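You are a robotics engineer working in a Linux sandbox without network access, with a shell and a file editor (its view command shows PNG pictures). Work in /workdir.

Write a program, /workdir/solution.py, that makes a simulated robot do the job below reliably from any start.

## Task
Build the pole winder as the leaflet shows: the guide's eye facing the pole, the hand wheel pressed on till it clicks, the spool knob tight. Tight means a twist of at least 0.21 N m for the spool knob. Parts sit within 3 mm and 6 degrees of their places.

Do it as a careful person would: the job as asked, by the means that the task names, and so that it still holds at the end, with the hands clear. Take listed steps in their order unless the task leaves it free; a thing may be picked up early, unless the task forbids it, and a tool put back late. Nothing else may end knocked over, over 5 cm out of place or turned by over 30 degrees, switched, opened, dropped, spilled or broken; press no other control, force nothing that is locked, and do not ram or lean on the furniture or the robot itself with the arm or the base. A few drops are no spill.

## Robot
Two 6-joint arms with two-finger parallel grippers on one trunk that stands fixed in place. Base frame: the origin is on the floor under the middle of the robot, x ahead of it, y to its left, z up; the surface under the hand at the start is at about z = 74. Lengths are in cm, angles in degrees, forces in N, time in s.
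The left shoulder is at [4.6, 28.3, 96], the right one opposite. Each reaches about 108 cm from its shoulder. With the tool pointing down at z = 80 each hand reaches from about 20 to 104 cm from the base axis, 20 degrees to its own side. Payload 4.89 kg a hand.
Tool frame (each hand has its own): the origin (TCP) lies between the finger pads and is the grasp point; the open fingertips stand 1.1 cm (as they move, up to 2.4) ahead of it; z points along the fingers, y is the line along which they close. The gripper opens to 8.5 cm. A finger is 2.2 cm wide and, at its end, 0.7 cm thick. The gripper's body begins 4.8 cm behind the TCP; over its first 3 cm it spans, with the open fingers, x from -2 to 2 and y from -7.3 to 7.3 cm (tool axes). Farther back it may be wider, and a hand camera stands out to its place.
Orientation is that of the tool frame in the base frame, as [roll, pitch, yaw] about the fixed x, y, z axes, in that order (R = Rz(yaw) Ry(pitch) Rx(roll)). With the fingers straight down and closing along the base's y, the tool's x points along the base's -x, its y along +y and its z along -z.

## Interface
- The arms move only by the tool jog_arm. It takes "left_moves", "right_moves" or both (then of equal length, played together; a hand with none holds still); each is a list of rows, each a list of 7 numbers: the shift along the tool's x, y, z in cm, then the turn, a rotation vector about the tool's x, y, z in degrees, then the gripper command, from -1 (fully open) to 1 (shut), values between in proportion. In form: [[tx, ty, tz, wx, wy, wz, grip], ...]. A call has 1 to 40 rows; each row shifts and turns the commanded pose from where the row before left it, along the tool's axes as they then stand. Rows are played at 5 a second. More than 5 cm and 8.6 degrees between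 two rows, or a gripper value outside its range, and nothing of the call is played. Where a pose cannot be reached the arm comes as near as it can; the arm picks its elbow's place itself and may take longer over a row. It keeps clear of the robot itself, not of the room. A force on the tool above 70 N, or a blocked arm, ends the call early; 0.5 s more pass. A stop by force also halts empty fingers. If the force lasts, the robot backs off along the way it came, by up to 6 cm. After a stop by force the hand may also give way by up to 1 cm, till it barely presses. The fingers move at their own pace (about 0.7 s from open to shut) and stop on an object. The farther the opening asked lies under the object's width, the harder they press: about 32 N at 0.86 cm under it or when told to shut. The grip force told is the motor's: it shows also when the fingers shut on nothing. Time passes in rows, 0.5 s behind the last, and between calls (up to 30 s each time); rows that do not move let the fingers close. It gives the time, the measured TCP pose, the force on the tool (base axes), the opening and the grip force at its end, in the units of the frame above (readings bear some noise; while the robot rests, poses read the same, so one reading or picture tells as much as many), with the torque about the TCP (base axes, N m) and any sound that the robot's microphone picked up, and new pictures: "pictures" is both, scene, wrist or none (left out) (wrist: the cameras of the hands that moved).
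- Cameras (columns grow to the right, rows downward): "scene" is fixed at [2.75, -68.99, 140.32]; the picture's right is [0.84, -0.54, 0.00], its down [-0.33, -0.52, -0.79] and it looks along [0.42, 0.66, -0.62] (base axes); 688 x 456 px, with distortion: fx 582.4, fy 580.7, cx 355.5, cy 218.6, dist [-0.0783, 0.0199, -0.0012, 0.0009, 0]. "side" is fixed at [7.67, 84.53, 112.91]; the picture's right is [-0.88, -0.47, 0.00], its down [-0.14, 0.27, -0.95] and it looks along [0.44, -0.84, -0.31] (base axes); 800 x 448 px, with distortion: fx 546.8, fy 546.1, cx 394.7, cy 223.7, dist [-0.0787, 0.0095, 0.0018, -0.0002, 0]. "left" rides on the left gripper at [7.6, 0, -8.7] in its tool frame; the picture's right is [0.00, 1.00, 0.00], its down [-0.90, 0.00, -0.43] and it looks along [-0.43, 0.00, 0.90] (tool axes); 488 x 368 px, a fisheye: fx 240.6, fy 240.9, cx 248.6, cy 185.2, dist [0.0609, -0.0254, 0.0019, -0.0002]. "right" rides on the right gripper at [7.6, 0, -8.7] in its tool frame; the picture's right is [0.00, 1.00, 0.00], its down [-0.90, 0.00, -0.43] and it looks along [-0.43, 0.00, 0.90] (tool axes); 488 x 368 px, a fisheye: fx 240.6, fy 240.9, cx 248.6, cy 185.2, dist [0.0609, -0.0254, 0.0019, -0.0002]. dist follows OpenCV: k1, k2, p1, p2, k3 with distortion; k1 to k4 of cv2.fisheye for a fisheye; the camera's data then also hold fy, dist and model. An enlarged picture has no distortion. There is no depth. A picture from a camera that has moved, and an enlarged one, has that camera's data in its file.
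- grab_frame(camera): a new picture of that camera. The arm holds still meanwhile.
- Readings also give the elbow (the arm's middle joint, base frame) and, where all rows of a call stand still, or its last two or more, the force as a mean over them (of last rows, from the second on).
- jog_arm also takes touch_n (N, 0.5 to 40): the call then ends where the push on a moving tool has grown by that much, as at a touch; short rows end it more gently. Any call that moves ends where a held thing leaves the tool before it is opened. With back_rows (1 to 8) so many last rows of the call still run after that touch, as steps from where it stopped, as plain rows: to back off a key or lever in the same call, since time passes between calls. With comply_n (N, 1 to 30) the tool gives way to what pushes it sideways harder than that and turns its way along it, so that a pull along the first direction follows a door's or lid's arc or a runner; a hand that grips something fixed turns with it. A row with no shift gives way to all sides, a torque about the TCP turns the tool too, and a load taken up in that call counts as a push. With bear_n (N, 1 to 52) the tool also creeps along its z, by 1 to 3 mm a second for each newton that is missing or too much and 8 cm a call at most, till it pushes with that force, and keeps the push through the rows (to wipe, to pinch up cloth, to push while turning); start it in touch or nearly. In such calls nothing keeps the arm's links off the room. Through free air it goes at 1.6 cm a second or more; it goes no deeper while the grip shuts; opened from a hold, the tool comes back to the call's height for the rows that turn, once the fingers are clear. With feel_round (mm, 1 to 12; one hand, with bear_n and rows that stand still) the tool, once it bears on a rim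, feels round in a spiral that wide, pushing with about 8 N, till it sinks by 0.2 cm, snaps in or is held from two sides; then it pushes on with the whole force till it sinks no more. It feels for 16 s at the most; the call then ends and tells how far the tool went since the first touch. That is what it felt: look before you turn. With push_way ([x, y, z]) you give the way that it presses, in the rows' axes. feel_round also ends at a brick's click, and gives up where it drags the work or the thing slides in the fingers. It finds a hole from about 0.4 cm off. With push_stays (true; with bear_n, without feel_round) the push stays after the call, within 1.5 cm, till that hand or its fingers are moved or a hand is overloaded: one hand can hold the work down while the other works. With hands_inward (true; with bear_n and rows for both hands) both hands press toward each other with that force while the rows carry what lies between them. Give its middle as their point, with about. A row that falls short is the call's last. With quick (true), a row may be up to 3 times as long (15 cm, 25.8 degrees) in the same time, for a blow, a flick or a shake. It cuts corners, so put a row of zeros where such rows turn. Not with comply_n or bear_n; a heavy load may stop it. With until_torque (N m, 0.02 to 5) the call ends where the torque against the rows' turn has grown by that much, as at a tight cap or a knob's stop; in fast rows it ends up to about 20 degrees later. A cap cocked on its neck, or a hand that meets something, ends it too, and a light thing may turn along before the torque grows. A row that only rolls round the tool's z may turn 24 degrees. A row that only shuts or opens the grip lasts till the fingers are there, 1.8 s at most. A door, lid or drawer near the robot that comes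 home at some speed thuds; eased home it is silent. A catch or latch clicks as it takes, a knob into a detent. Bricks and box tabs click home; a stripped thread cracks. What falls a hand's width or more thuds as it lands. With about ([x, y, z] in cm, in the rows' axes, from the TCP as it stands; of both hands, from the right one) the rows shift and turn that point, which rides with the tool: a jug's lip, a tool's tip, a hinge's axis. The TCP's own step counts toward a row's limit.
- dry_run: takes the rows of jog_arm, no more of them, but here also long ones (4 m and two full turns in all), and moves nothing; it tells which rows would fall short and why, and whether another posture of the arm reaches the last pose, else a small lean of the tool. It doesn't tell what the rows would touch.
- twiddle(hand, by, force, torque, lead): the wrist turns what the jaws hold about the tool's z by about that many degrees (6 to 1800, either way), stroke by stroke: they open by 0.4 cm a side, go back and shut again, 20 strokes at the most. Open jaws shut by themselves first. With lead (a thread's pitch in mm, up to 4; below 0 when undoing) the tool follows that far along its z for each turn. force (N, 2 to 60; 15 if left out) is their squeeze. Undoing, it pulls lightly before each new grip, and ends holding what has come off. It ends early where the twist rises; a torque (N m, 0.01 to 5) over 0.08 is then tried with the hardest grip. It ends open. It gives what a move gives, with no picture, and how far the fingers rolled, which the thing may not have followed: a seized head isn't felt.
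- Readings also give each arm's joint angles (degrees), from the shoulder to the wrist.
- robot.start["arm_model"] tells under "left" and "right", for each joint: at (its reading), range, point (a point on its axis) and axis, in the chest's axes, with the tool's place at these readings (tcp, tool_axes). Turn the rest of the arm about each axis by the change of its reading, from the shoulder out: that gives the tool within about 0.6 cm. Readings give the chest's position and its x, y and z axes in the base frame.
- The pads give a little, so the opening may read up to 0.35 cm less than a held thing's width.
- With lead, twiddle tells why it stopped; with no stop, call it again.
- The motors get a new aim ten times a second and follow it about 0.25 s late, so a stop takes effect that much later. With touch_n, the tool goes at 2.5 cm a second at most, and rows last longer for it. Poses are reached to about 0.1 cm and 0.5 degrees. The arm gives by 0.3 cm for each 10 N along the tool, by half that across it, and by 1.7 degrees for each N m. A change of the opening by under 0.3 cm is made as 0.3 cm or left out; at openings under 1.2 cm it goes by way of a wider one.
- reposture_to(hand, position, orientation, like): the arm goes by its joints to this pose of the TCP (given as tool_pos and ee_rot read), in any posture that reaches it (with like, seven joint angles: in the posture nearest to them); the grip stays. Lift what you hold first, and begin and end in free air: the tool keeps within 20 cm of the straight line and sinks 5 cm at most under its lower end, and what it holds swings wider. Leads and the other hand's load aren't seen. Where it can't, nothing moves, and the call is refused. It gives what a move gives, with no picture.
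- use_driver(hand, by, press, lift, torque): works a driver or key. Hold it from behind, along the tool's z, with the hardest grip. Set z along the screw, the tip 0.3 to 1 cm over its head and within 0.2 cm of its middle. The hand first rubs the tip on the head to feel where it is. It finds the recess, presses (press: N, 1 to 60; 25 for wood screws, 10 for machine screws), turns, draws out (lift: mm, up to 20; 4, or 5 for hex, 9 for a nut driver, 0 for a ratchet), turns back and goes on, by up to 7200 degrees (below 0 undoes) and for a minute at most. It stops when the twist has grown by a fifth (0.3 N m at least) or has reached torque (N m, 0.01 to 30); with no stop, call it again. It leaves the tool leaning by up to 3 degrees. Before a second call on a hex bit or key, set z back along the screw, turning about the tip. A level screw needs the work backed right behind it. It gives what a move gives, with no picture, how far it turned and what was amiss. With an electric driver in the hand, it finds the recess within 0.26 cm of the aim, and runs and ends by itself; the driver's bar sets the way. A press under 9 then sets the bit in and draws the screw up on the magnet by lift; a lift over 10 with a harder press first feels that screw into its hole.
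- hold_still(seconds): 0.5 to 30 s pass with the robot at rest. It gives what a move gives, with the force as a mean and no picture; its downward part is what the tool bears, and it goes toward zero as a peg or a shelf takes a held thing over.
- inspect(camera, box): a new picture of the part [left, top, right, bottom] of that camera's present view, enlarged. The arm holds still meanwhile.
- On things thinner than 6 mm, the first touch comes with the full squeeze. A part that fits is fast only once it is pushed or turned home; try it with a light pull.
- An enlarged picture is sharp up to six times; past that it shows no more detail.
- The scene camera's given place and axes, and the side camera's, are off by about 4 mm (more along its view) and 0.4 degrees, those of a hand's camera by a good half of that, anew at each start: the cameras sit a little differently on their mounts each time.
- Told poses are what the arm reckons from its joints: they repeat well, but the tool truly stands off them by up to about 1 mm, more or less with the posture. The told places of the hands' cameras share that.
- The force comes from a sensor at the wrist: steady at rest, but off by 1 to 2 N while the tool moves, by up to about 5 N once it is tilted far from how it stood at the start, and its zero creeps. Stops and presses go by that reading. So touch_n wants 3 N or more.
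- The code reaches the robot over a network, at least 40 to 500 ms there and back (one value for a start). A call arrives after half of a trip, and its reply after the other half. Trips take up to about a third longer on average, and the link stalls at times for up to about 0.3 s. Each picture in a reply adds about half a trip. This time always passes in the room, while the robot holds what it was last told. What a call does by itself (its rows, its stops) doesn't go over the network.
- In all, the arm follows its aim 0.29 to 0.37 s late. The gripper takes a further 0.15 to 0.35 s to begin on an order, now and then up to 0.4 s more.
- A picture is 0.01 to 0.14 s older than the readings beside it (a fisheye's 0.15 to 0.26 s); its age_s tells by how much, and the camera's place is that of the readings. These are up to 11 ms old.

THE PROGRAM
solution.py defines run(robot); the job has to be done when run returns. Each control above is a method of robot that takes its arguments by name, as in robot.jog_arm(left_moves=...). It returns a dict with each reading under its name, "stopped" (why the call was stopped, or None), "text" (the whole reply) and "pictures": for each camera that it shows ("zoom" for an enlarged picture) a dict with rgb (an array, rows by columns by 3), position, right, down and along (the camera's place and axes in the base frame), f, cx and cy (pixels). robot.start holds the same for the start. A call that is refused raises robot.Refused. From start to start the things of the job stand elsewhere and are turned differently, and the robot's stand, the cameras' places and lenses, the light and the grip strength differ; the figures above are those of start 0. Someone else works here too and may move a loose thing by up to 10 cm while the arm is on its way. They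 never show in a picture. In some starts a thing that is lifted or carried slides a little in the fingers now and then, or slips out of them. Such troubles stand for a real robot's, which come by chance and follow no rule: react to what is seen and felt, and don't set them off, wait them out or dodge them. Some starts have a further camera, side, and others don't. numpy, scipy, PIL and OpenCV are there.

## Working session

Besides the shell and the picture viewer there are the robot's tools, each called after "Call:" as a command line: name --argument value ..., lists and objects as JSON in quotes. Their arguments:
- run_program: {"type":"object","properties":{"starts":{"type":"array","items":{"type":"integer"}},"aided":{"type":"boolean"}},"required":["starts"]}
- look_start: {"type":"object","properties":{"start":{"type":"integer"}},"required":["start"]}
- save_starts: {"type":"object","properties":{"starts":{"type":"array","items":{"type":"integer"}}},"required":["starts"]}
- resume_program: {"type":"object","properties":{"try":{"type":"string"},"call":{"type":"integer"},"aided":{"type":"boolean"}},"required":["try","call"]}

Start 0 reads:
time: 0.0
left_tool_pos: [67.7, 22.08, 104.79]
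left_ee_rot: [180.0, -0.1, -179.8]
left_wrist_force: [0.0, 0.0, 0.0]
left_moment: [0.0, 0.0, 0.0]
left_width: 8.53
left_gripper_force: 0.0
left_joint angles: [6.0, 20.5, 0.0, 79.5, 99.9, 90.0, 6.1]
left_elbow: [20.69, 39.81, 135.82]
right_tool_pos: [62.39, -35.09, 100.1]
right_ee_rot: [180.0, 0.0, -179.9]
right_wrist_force: [0.0, 0.0, 0.0]
right_moment: [0.0, 0.0, 0.0]
right_width: 8.53
right_gripper_force: 0.0
right_joint angles: [-6.7, 11.3, 0.0, 98.6, 109.9, 90.0, -6.7]
right_elbow: [14.4, -42.31, 137.69]
chest position: [-0.03, -0.01, 96.0]
chest axes: [[1.0, 0.0004, 0.0], [-0.0004, 1.0, 0.0], [0.0, 0.0, 1.0]]
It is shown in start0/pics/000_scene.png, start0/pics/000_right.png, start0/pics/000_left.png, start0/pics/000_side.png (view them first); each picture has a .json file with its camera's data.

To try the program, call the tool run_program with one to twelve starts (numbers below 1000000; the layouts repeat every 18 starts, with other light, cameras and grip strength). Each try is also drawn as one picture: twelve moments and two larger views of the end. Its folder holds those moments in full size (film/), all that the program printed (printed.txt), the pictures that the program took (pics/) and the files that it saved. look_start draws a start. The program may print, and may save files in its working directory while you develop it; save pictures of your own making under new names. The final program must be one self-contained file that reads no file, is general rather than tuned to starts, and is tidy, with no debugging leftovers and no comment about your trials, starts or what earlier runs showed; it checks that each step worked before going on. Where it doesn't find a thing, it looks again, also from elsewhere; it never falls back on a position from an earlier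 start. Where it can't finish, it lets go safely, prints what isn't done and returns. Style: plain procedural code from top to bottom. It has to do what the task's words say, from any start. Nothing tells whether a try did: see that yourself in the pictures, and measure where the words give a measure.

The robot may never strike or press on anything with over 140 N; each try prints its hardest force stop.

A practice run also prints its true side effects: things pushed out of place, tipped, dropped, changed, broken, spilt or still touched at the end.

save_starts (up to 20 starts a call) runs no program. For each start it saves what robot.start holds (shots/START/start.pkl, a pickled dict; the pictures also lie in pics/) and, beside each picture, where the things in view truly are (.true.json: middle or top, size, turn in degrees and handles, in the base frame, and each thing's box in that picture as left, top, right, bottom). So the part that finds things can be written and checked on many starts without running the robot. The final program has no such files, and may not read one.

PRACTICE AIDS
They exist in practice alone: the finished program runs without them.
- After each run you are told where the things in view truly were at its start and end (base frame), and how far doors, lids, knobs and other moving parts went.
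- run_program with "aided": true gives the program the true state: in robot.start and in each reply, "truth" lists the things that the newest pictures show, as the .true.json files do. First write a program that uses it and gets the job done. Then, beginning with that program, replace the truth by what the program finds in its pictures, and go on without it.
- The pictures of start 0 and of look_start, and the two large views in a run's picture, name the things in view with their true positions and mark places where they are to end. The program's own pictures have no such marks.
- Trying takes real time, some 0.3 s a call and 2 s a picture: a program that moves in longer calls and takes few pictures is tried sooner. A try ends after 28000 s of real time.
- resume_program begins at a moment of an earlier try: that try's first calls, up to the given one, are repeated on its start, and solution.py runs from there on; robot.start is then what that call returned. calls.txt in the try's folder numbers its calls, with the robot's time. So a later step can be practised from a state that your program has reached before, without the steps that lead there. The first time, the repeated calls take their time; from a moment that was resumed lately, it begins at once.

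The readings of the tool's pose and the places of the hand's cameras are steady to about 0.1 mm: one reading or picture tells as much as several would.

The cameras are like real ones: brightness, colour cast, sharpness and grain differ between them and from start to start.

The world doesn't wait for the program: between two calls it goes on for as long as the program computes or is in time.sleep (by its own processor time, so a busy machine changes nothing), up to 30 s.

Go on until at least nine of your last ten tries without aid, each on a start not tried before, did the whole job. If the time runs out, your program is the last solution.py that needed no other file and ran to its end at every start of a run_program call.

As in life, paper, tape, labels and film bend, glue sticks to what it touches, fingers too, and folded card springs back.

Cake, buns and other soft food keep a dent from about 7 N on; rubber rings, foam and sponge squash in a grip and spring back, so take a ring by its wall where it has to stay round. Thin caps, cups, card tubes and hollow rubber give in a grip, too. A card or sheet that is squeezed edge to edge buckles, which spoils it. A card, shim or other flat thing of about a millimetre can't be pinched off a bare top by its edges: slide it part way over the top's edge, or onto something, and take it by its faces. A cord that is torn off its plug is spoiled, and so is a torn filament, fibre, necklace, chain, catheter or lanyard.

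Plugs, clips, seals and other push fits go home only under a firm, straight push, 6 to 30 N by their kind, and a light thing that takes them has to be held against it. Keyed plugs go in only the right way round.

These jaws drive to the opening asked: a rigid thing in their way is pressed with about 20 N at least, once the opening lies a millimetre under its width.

```bash
cd /workdir; ls -laR . | head -50; cat start0/pics/*.json; nproc; free -g; python3 -c "import cv2, numpy, scipy; print(cv2.__version__, numpy.__version__, scipy.__version__)"; pip list 2>/dev/null
```

```text
.:
total 16
drwxr-xr-x  4 agent agent 4096 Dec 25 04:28 .
drwxr-xr-x 22 root  root  4096 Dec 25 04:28 ..
drwxr-xr-x  2 agent agent 4096 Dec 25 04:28 pics
drwxr-xr-x  3 agent agent 4096 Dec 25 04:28 start0

./pics:
total 8
drwxr-xr-x 2 agent agent 4096 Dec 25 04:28 .
drwxr-xr-x 4 agent agent 4096 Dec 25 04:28 ..

./start0:
total 12
drwxr-xr-x 3 agent agent 4096 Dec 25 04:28 .
drwxr-xr-x 4 agent agent 4096 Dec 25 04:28 ..
drwxr-xr-x 2 agent agent 4096 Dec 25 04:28 pics

./start0/pics:
total 1496
drwxr-xr-x 2 agent agent   4096 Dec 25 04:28 .
drwxr-xr-x 3 agent agent   4096 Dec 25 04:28 ..
-rw-r--r-- 1 agent agent    267 Jan  1  1970 000_left.json
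-rw-r--r-- 1 agent agent 273626 Jan  1  1970 000_left.png
-rw-r--r-- 1 agent agent    271 Jan  1  1970 000_right.json
-rw-r--r-- 1 agent agent 283993 Jan  1  1970 000_right.png
-rw-r--r-- 1 agent agent    274 Jan  1  1970 000_scene.json
-rw-r--r-- 1 agent agent 423343 Jan  1  1970 000_scene.png
-rw-r--r-- 1 agent agent    274 Jan  1  1970 000_side.json
-rw-r--r-- 1 agent agent 517081 Jan  1  1970 000_side.png
{"position": [60.14, 22.11, 113.49], "right": [-0.0035, 1.0, -0.0012], "down": [0.903, 0.0037, 0.4297], "along": [0.4297, 0.0004, -0.903], "f": 240.6, "cx": 248.6, "cy": 185.2, "fy": 240.9, "dist": [0.0609, -0.0254, 0.0019, -0.0002], "model": "fisheye", "age_s": 0.2}{"position": [54.85, -35.04, 108.8], "right": [-0.0018, 1.0, -0.0015], "down": [0.9027, 0.0022, 0.4302], "along": [0.4302, -0.0006, -0.9027], "f": 240.6, "cx": 248.6, "cy": 185.2, "fy": 240.9, "dist": [0.0609, -0.0254, 0.0019, -0.0002], "model": "fisheye", "age_s": 0.24}{"position": [2.75, -68.99, 140.32], "right": [0.8439, -0.5365, 0.0], "down": [-0.3305, -0.5198, -0.7878], "along": [0.4227, 0.6648, -0.616], "f": 582.4, "cx": 355.5, "cy": 218.6, "fy": 580.7, "dist": [-0.0783, 0.0199, -0.0012, 0.0009, 0], "model": "radial", "age_s": 0.018}{"position": [7.67, 84.53, 112.91], "right": [-0.8849, -0.4658, 0.0], "down": [-0.1433, 0.2722, -0.9515], "along": [0.4432, -0.842, -0.3077], "f": 546.8, "cx": 394.7, "cy": 223.7, "fy": 546.1, "dist": [-0.0787, 0.0095, 0.0018, -0.0002, 0], "model": "radial", "age_s": 0.019}2
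               total        used        free      shared  buff/cache   available
Mem:               3           0           3           0           0           3
Swap:              0           0           0
4.12.0 2.3.5 1.16.1
```

View /workdir/start0/pics/000_scene.png

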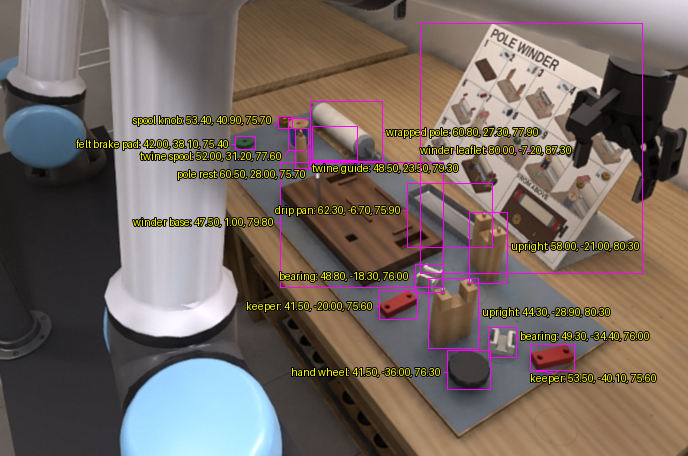

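View /workdir/start0/pics/000_right.png

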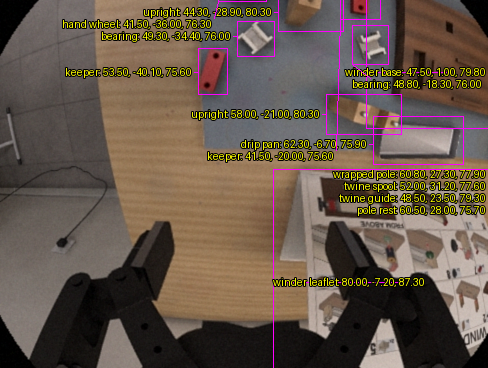

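View /workdir/start0/pics/000_left.png

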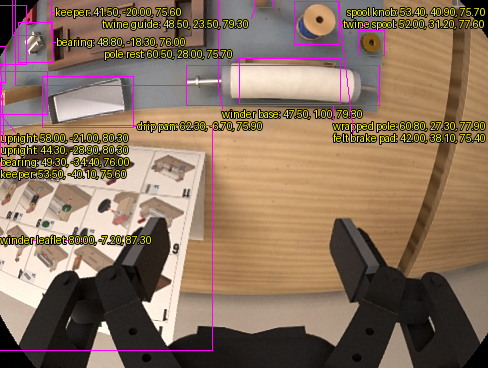

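View /workdir/start0/pics/000_side.png

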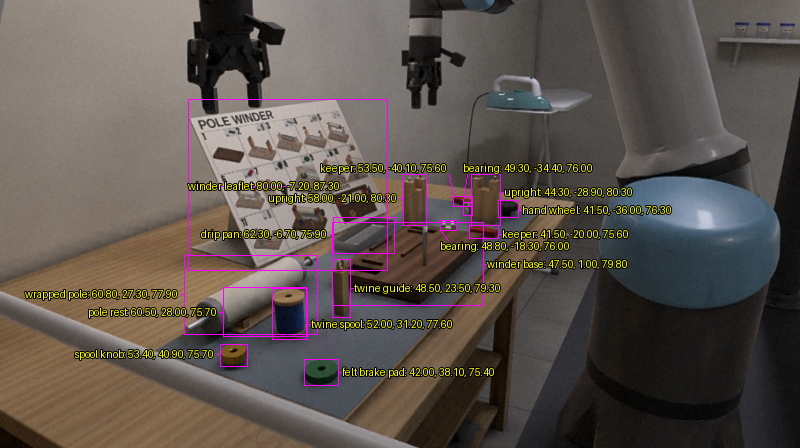

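Call:
save_starts --starts '[0,1,2,3,4,5,6,7,8,9,10,11,12,13,14,15,16,17]'

```text
shots/0: start.pkl, pics/000_scene.true.json, pics/000_right.true.json, pics/000_left.true.json, pics/000_side.true.json
shots/1: start.pkl, pics/000_scene.true.json, pics/000_right.true.json, pics/000_left.true.json, pics/000_side.true.json
shots/2: start.pkl, pics/000_scene.true.json, pics/000_right.true.json, pics/000_left.true.json, pics/000_side.true.json
shots/3: start.pkl, pics/000_scene.true.json, pics/000_right.true.json, pics/000_left.true.json, pics/000_side.true.json
shots/4: start.pkl, pics/000_scene.true.json, pics/000_right.true.json, pics/000_left.true.json, pics/000_side.true.json
shots/5: start.pkl, pics/000_scene.true.json, pics/000_right.true.json, pics/000_left.true.json, pics/000_side.true.json
shots/6: start.pkl, pics/000_scene.true.json, pics/000_right.true.json, pics/000_left.true.json, pics/000_side.true.json
shots/7: start.pkl, pics/000_scene.true.json, pics/000_right.true.json, pics/000_left.true.json, pics/000_side.true.json
shots/8: start.pkl, pics/000_scene.true.json, pics/000_right.true.json, pics/000_left.true.json, pics/000_side.true.json
shots/9: start.pkl, pics/000_scene.true.json, pics/000_right.true.json, pics/000_left.true.json, pics/000_side.true.json
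shots/10: start.pkl, pics/000_scene.true.json, pics/000_right.true.json, pics/000_left.true.json, pics/000_side.true.json
shots/11: start.pkl, pics/000_scene.true.json, pics/000_right.true.json, pics/000_left.true.json, pics/000_side.true.json
shots/12: start.pkl, pics/000_scene.true.json, pics/000_right.true.json, pics/000_left.true.json, pics/000_side.true.json
shots/13: start.pkl, pics/000_scene.true.json, pics/000_right.true.json, pics/000_left.true.json, pics/000_side.true.json
shots/14: start.pkl, pics/000_scene.true.json, pics/000_right.true.json, pics/000_left.true.json, pics/000_side.true.json
shots/15: start.pkl, pics/000_scene.true.json, pics/000_right.true.json, pics/000_left.true.json, pics/000_side.true.json
shots/16: start.pkl, pics/000_scene.true.json, pics/000_right.true.json, pics/000_left.true.json, pics/000_side.true.json
shots/17: start.pkl, pics/000_scene.true.json, pics/000_right.true.json, pics/000_left.true.json, pics/000_side.true.json
```

```bash
cd /workdir; cat > solution.py <<'EOF'
import numpy as np, cv2
def run(robot):
    print(robot.start.keys())
    print(robot.start.get('truth'))
    print(robot.start['arm_model'])
    for box in ([420,20,645,275],[460,20,600,150],[440,100,600,240]):
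        r=robot.inspect(camera='scene',box=box)
        print(r['text'])
    r=robot.inspect(camera='side',box=[185,95,390,270])
    r=robot.inspect(camera='side',box=[190,100,370,190])
    r=robot.inspect(camera='side',box=[220,170,390,260])
EOF
```

```text
(no output)
```

Call:
run_program --starts '[0]' --aided true

```text
start 0: the program ran to its end; ended at 1 s after 6 calls; force stops 0; side effects: none; picture: runs/002_start0/film.png
truly, at the start (base frame, cm): winder base middle [47.5, 1.0, 79.8], turned -90.0 degrees; drip pan middle [62.3, -6.7, 75.9], turned 93.0 degrees; upright middle [58.0, -21.0, 80.3], turned 170.0 degrees; bearing middle [48.8, -18.3, 76.0], turned 115.0 degrees; keeper middle [41.5, -20.0, 75.6], turned -90.0 degrees; upright middle [44.3, -28.9, 80.3], turned -99.0 degrees; bearing middle [49.3, -34.4, 76.0], turned 42.0 degrees; keeper middle [53.5, -40.1, 75.6], turned -109.0 degrees; wrapped pole middle [60.8, 27.3, 77.9], turned 0.0 degrees; felt brake pad middle [42.0, 38.1, 75.4], turned -136.0 degrees; twine spool middle [52.0, 31.2, 77.6], turned 59.0 degrees; twine guide middle [48.5, 23.5, 79.3], turned -90.0 degrees; hand wheel middle [41.5, -36.0, 76.3], turned -90.0 degrees; spool knob middle [53.4, 40.9, 75.7], turned -128.0 degrees; pole rest middle [60.5, 28.0, 75.7], turned -90.0 degrees; winder leaflet middle [80.0, -7.2, 87.3], turned -96.0 degrees
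truly, at the end (base frame, cm): winder base middle [47.5, 1.0, 79.8], turned -90.0 degrees; drip pan middle [62.3, -6.7, 75.9], turned 93.0 degrees; upright middle [58.0, -21.0, 80.3], turned 170.0 degrees; bearing middle [48.8, -18.3, 76.0], turned 115.0 degrees; keeper middle [41.5, -20.0, 75.6], turned -90.0 degrees; upright middle [44.3, -28.9, 80.3], turned -99.0 degrees; bearing middle [49.3, -34.4, 76.0], turned 42.0 degrees; keeper middle [53.5, -40.1, 75.6], turned -109.0 degrees; wrapped pole middle [60.8, 27.3, 77.9], turned 0.0 degrees; felt brake pad middle [42.0, 38.1, 75.4], turned -136.0 degrees; twine spool middle [52.0, 31.2, 77.6], turned 59.0 degrees; twine guide middle [48.5, 23.5, 79.3], turned -90.0 degrees; hand wheel middle [41.5, -36.0, 76.3], turned -90.0 degrees; spool knob middle [53.4, 40.9, 75.7], turned -128.0 degrees; pole rest middle [60.5, 28.0, 75.7], turned -90.0 degrees; winder leaflet middle [80.0, -7.2, 87.3], turned -96.0 degrees
': 90, 'foot_top_z': [75.1, 80.7]}, {'name': 'felt brake pad', 'centre': [42.0, 38.1, 75.4], 'size': [4.0, 4.0, 1.0], 'yaw': -136.0, 'tilt': 0, 'foot_top_z': [74.9, 75.9]}, {'name': 'twine spool', 'centre': [52.0, 31.2, 77.6], 'size': [4.4, 4.4, 5.5], 'yaw': 59.0, 'tilt': 0, 'foot_top_z': [74.9, 80.4]}, {'name': 'twine guide', 'centre': [48.5, 23.5, 79.3], 'size': [1.9, 1.6, 8.8], 'yaw': -90.0, 'tilt': 0, 'foot_top_z': [74.9, 83.7]}, {'name': 'hand wheel', 'centre': [41.5, -36.0, 76.3], 'size': [5.6, 5.6, 2.9], 'yaw': -90.0, 'tilt': 0, 'foot_top_z': [74.9, 77.8]}, {'name': 'spool knob', 'centre': [53.4, 40.9, 75.7], 'size': [3.2, 3.2, 1.7], 'yaw': -128.0, 'tilt': 0, 'foot_top_z': [74.9, 76.6]}, {'name': 'pole rest', 'centre': [60.5, 28.0, 75.7], 'size': [15.0, 6.4, 1.7], 'yaw': -90.0, 'tilt': 0, 'foot_top_z':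 [74.9, 76.6]}, {'name': 'winder leaflet', 'centre': [80.0, -7.2, 87.3], 'size': [42.0, 19.3, 26.5], 'yaw': -96.0, 'tilt': 0, 'foot_top_z': [74.0, 100.5]}]
{'left': {'at': [5.98, 20.47, 0.0, 79.54, 99.95, 90.02, 6.1], 'range': [[-170.0, 170.0], [-95.0, 112.0], [0.0, 0.0], [2.0, 164.0], [-66.0, 273.0], [-170.0, 170.0], [-175.0, 175.0]], 'point': [[6.0, 42.0, 0.0], [4.56, 28.27, 0.0], [4.56, 28.27, 0.0], [20.71, 39.76, 39.82], [59.1, 35.74, 33.01], [57.78, 23.11, 33.01], [67.72, 22.07, 23.0]], 'axis': [[0.0, 0.0, -1.0], [0.1041, 0.9946, 0.0], [0.0, 0.0, 0.0], [0.1041, 0.9946, 0.0], [-0.1041, -0.9946, 0.0], [0.9946, -0.1041, -0.001], [0.001, -0.0004, 1.0]], 'slides': [False, False, False, False, False, False, False], 'tcp': [67.7, 22.07, 8.79], 'tool_axes': [[-1.0, -0.0023, 0.001], [-0.0023, 1.0, 0.0004], [-0.001, 0.0004, -1.0]]}, 'right': {'at': [-6.7, 11.32, 0.0, 98.63, 109.92, 90.01, -6.73], 'range': [[-170.0, 170.0], [-95.0, 112.0], [0.0, 0.0], [2.0, 164.0], [-66.0, 273.0], [-170.0, 170.0], [-175.0, 175.0]], 'point': [[6.0, -42.0, 0.0], [7.61, -28.29, 0.0], [7.61, -28.29, 0.0], [14.37, -42.28, 41.67], [50.96, -46.58, 28.3], [52.44, -33.96, 28.3], [62.37, -35.13, 18.29]], 'axis': [[0.0, 0.0, 1.0], [0.1166, 0.9932, 0.0], [0.0, 0.0, 0.0], [0.1166, 0.9932, 0.0], [-0.1166, -0.9932, 0.0], [-0.9932, 0.1166, 0.0005], [-0.0005, -0.0001, -1.0]], 'slides': [False, False, False, False, False, False, False], 'tcp': [62.36, -35.13, 4.09], 'tool_axes': [[-1.0, -0.0005, 0.0005], [-0.0005, 1.0, -0.0001], [-0.0005, -0.0001, -1.0]]}}
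1.73 times; it has an f, cx and cy of its own
3.37 times; it has an f, cx and cy of its own
3.18 times; it has an f, cx and cy of its own
```

```bash
cd /workdir; ls -R runs | head -60; cat runs/002_start0/printed.txt | head -c 5000; python3 -c "
import json
for t in json.load(open('shots/0/pics/000_scene.true.json')): print(t)
"
```

```text
runs:
002_start0

runs/002_start0:
calls.txt
film
film.png
pics
printed.txt
solution.py

runs/002_start0/film:
00_0s.png
01_0s.png
02_0s.png
03_0s.png
04_0s.png
05_0s.png
06_1s.png
07_1s.png
08_1s.png
09_1s.png
10_1s.png
11_1s.png

runs/002_start0/pics:
000_left.json
000_left.png
000_right.json
000_right.png
000_scene.json
000_scene.png
000_side.json
000_side.png
001_zoom.json
001_zoom.png
002_zoom.json
002_zoom.png
003_zoom.json
003_zoom.png
004_zoom.json
004_zoom.png
005_zoom.json
005_zoom.png
006_zoom.json
006_zoom.png
dict_keys(['stopped', 'text', 'time', 'left_tool_pos', 'left_ee_rot', 'left_wrist_force', 'left_moment', 'left_width', 'left_gripper_force', 'left_joint angles', 'left_elbow', 'right_tool_pos', 'right_ee_rot', 'right_wrist_force', 'right_moment', 'right_width', 'right_gripper_force', 'right_joint angles', 'right_elbow', 'chest position', 'chest axes', 'truth', 'pictures', 'arm_model'])
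[{'name': 'winder base', 'centre': [47.5, 1.0, 79.8], 'size': [29.0, 16.0, 9.9], 'yaw': -90.0, 'tilt': 0, 'foot_top_z': [74.9, 84.8]}, {'name': 'drip pan', 'centre': [62.3, -6.7, 75.9], 'size': [17.0, 5.6, 2.0], 'yaw': 93.0, 'tilt': 0, 'foot_top_z': [74.9, 76.9]}, {'name': 'upright', 'centre': [58.0, -21.0, 80.3], 'size': [2.2, 5.6, 10.8], 'yaw': 170.0, 'tilt': 0, 'foot_top_z': [74.9, 85.6]}, {'name': 'bearing', 'centre': [48.8, -18.3, 76.0], 'size': [3.0, 3.4, 2.2], 'yaw': 115.0, 'tilt': 0, 'foot_top_z': [74.9, 77.1]}, {'name': 'keeper', 'centre': [41.5, -20.0, 75.6], 'size': [2.2, 5.6, 1.4], 'yaw': -90.0, 'tilt': 0, 'foot_top_z': [74.9, 76.3]}, {'name': 'upright', 'centre': [44.3, -28.9, 80.3], 'size': [2.2, 5.6, 10.8], 'yaw': -99.0, 'tilt': 0, 'foot_top_z': [74.9, 85.6]}, {'name': 'bearing', 'centre': [49.3, -34.4, 76.0], 'size': [3.0, 3.4, 2.2], 'yaw': 42.0, 'tilt': 0, 'foot_top_z': [74.9, 77.1]}, {'name': 'keeper', 'centre': [53.5, -40.1, 75.6], 'size': [2.2, 5.6, 1.4], 'yaw': -109.0, 'tilt': 0, 'foot_top_z': [74.9, 76.3]}, {'name': 'wrapped pole', 'centre': [60.8, 27.3, 77.9], 'size': [5.0, 5.0, 28.5], 'yaw': 0.0, 'tilt': 90, 'foot_top_z': [75.1, 80.7]}, {'name': 'felt brake pad', 'centre': [42.0, 38.1, 75.4], 'size': [4.0, 4.0, 1.0], 'yaw': -136.0, 'tilt': 0, 'foot_top_z': [74.9, 75.9]}, {'name': 'twine spool', 'centre': [52.0, 31.2, 77.6], 'size': [4.4, 4.4, 5.5], 'yaw': 59.0, 'tilt': 0, 'foot_top_z': [74.9, 80.4]}, {'name': 'twine guide', 'centre': [48.5, 23.5, 79.3], 'size': [1.9, 1.6, 8.8], 'yaw': -90.0, 'tilt': 0, 'foot_top_z': [74.9, 83.7]}, {'name': 'hand wheel', 'centre': [41.5, -36.0, 76.3], 'size': [5.6, 5.6, 2.9], 'yaw': -90.0, 'tilt': 0, 'foot_top_z': [74.9, 77.8]}, {'name': 'spool knob', 'centre': [53.4, 40.9, 75.7], 'size': [3.2, 3.2, 1.7], 'yaw': -128.0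, 'tilt': 0, 'foot_top_z': [74.9, 76.6]}, {'name': 'pole rest', 'centre': [60.5, 28.0, 75.7], 'size': [15.0, 6.4, 1.7], 'yaw': -90.0, 'tilt': 0, 'foot_top_z': [74.9, 76.6]}, {'name': 'winder leaflet', 'centre': [80.0, -7.2, 87.3], 'size': [42.0, 19.3, 26.5], 'yaw': -96.0, 'tilt': 0, 'foot_top_z': [74.0, 100.5]}]
{'left': {'at': [5.98, 20.47, 0.0, 79.54, 99.95, 90.02, 6.1], 'range': [[-170.0, 170.0], [-95.0, 112.0], [0.0, 0.0], [2.0, 164.0], [-66.0, 273.0], [-170.0, 170.0], [-175.0, 175.0]], 'point': [[6.0, 42.0, 0.0], [4.56, 28.27, 0.0], [4.56, 28.27, 0.0], [20.71, 39.76, 39.82], [59.1, 35.74, 33.01], [57.78, 23.11, 33.01], [67.72, 22.07, 23.0]], 'axis': [[0.0, 0.0, -1.0], [0.1041, 0.9946, 0.0], [0.0, 0.0, 0.0], [0.1041, 0.9946, 0.0], [-0.1041, -0.9946, 0.0], [0.9946, -0.1041, -0.001], [0.001, -0.0004, 1.0]], 'slides': [False, False, False, False, False, False, False], 'tcp': [67.7, 22.07, 8.79], 'tool_axes': [[-1.0, -0.0023, 0.001], [-0.0023, 1.0, 0.0004], [-0.001, 0.0004, -1.0]]}, 'right': {'at': [-6.7, 11.32, 0.0, 98.63, 109.92, 90.01, -6.73], 'range': [[-170.0, 170.0], [-95.0, 112.0], [0.0, 0.0], [2.0, 164.0], [-66.0, 273.0], [-170.0, 170.0], [-175.0, 175.0]], 'point': [[6.0, -42.0, 0.0], [7.61, -28.29, 0.0], [7.61, -28.29, 0.0], [14.37, -42.28, 41.67], [50.96, -46.58, 28.3], [52.44, -33.96, 28.3], [62.37, -35.13, 18.29]], 'axis': [[0.0, 0.0, 1.0], [0.1166, 0.9932, 0.0], [0.0, 0.0, 0.0], [0.1166, 0.9932, 0.0], [-0.1166, -0.9932, 0.0], [-0.9932, 0.1166, 0.0005], [-0.0005, -0.0001, -1.0]], 'slides': [False, False, False, False, False, False, False], 'tcp': [62.36, -35.13, 4.09], 'tool_axes': [[-1.0, -0.0005, 0.0005], [-0.0005, 1.0, -0.0001], [-0.0005, -0.0001, -1.0]]}}
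1.73 times; it has an f, cx and cy of its own
3.37 times; it has an f, cx and cy of its own
3.18 times; it has an f, cx and cy of its own
time_s
things
```

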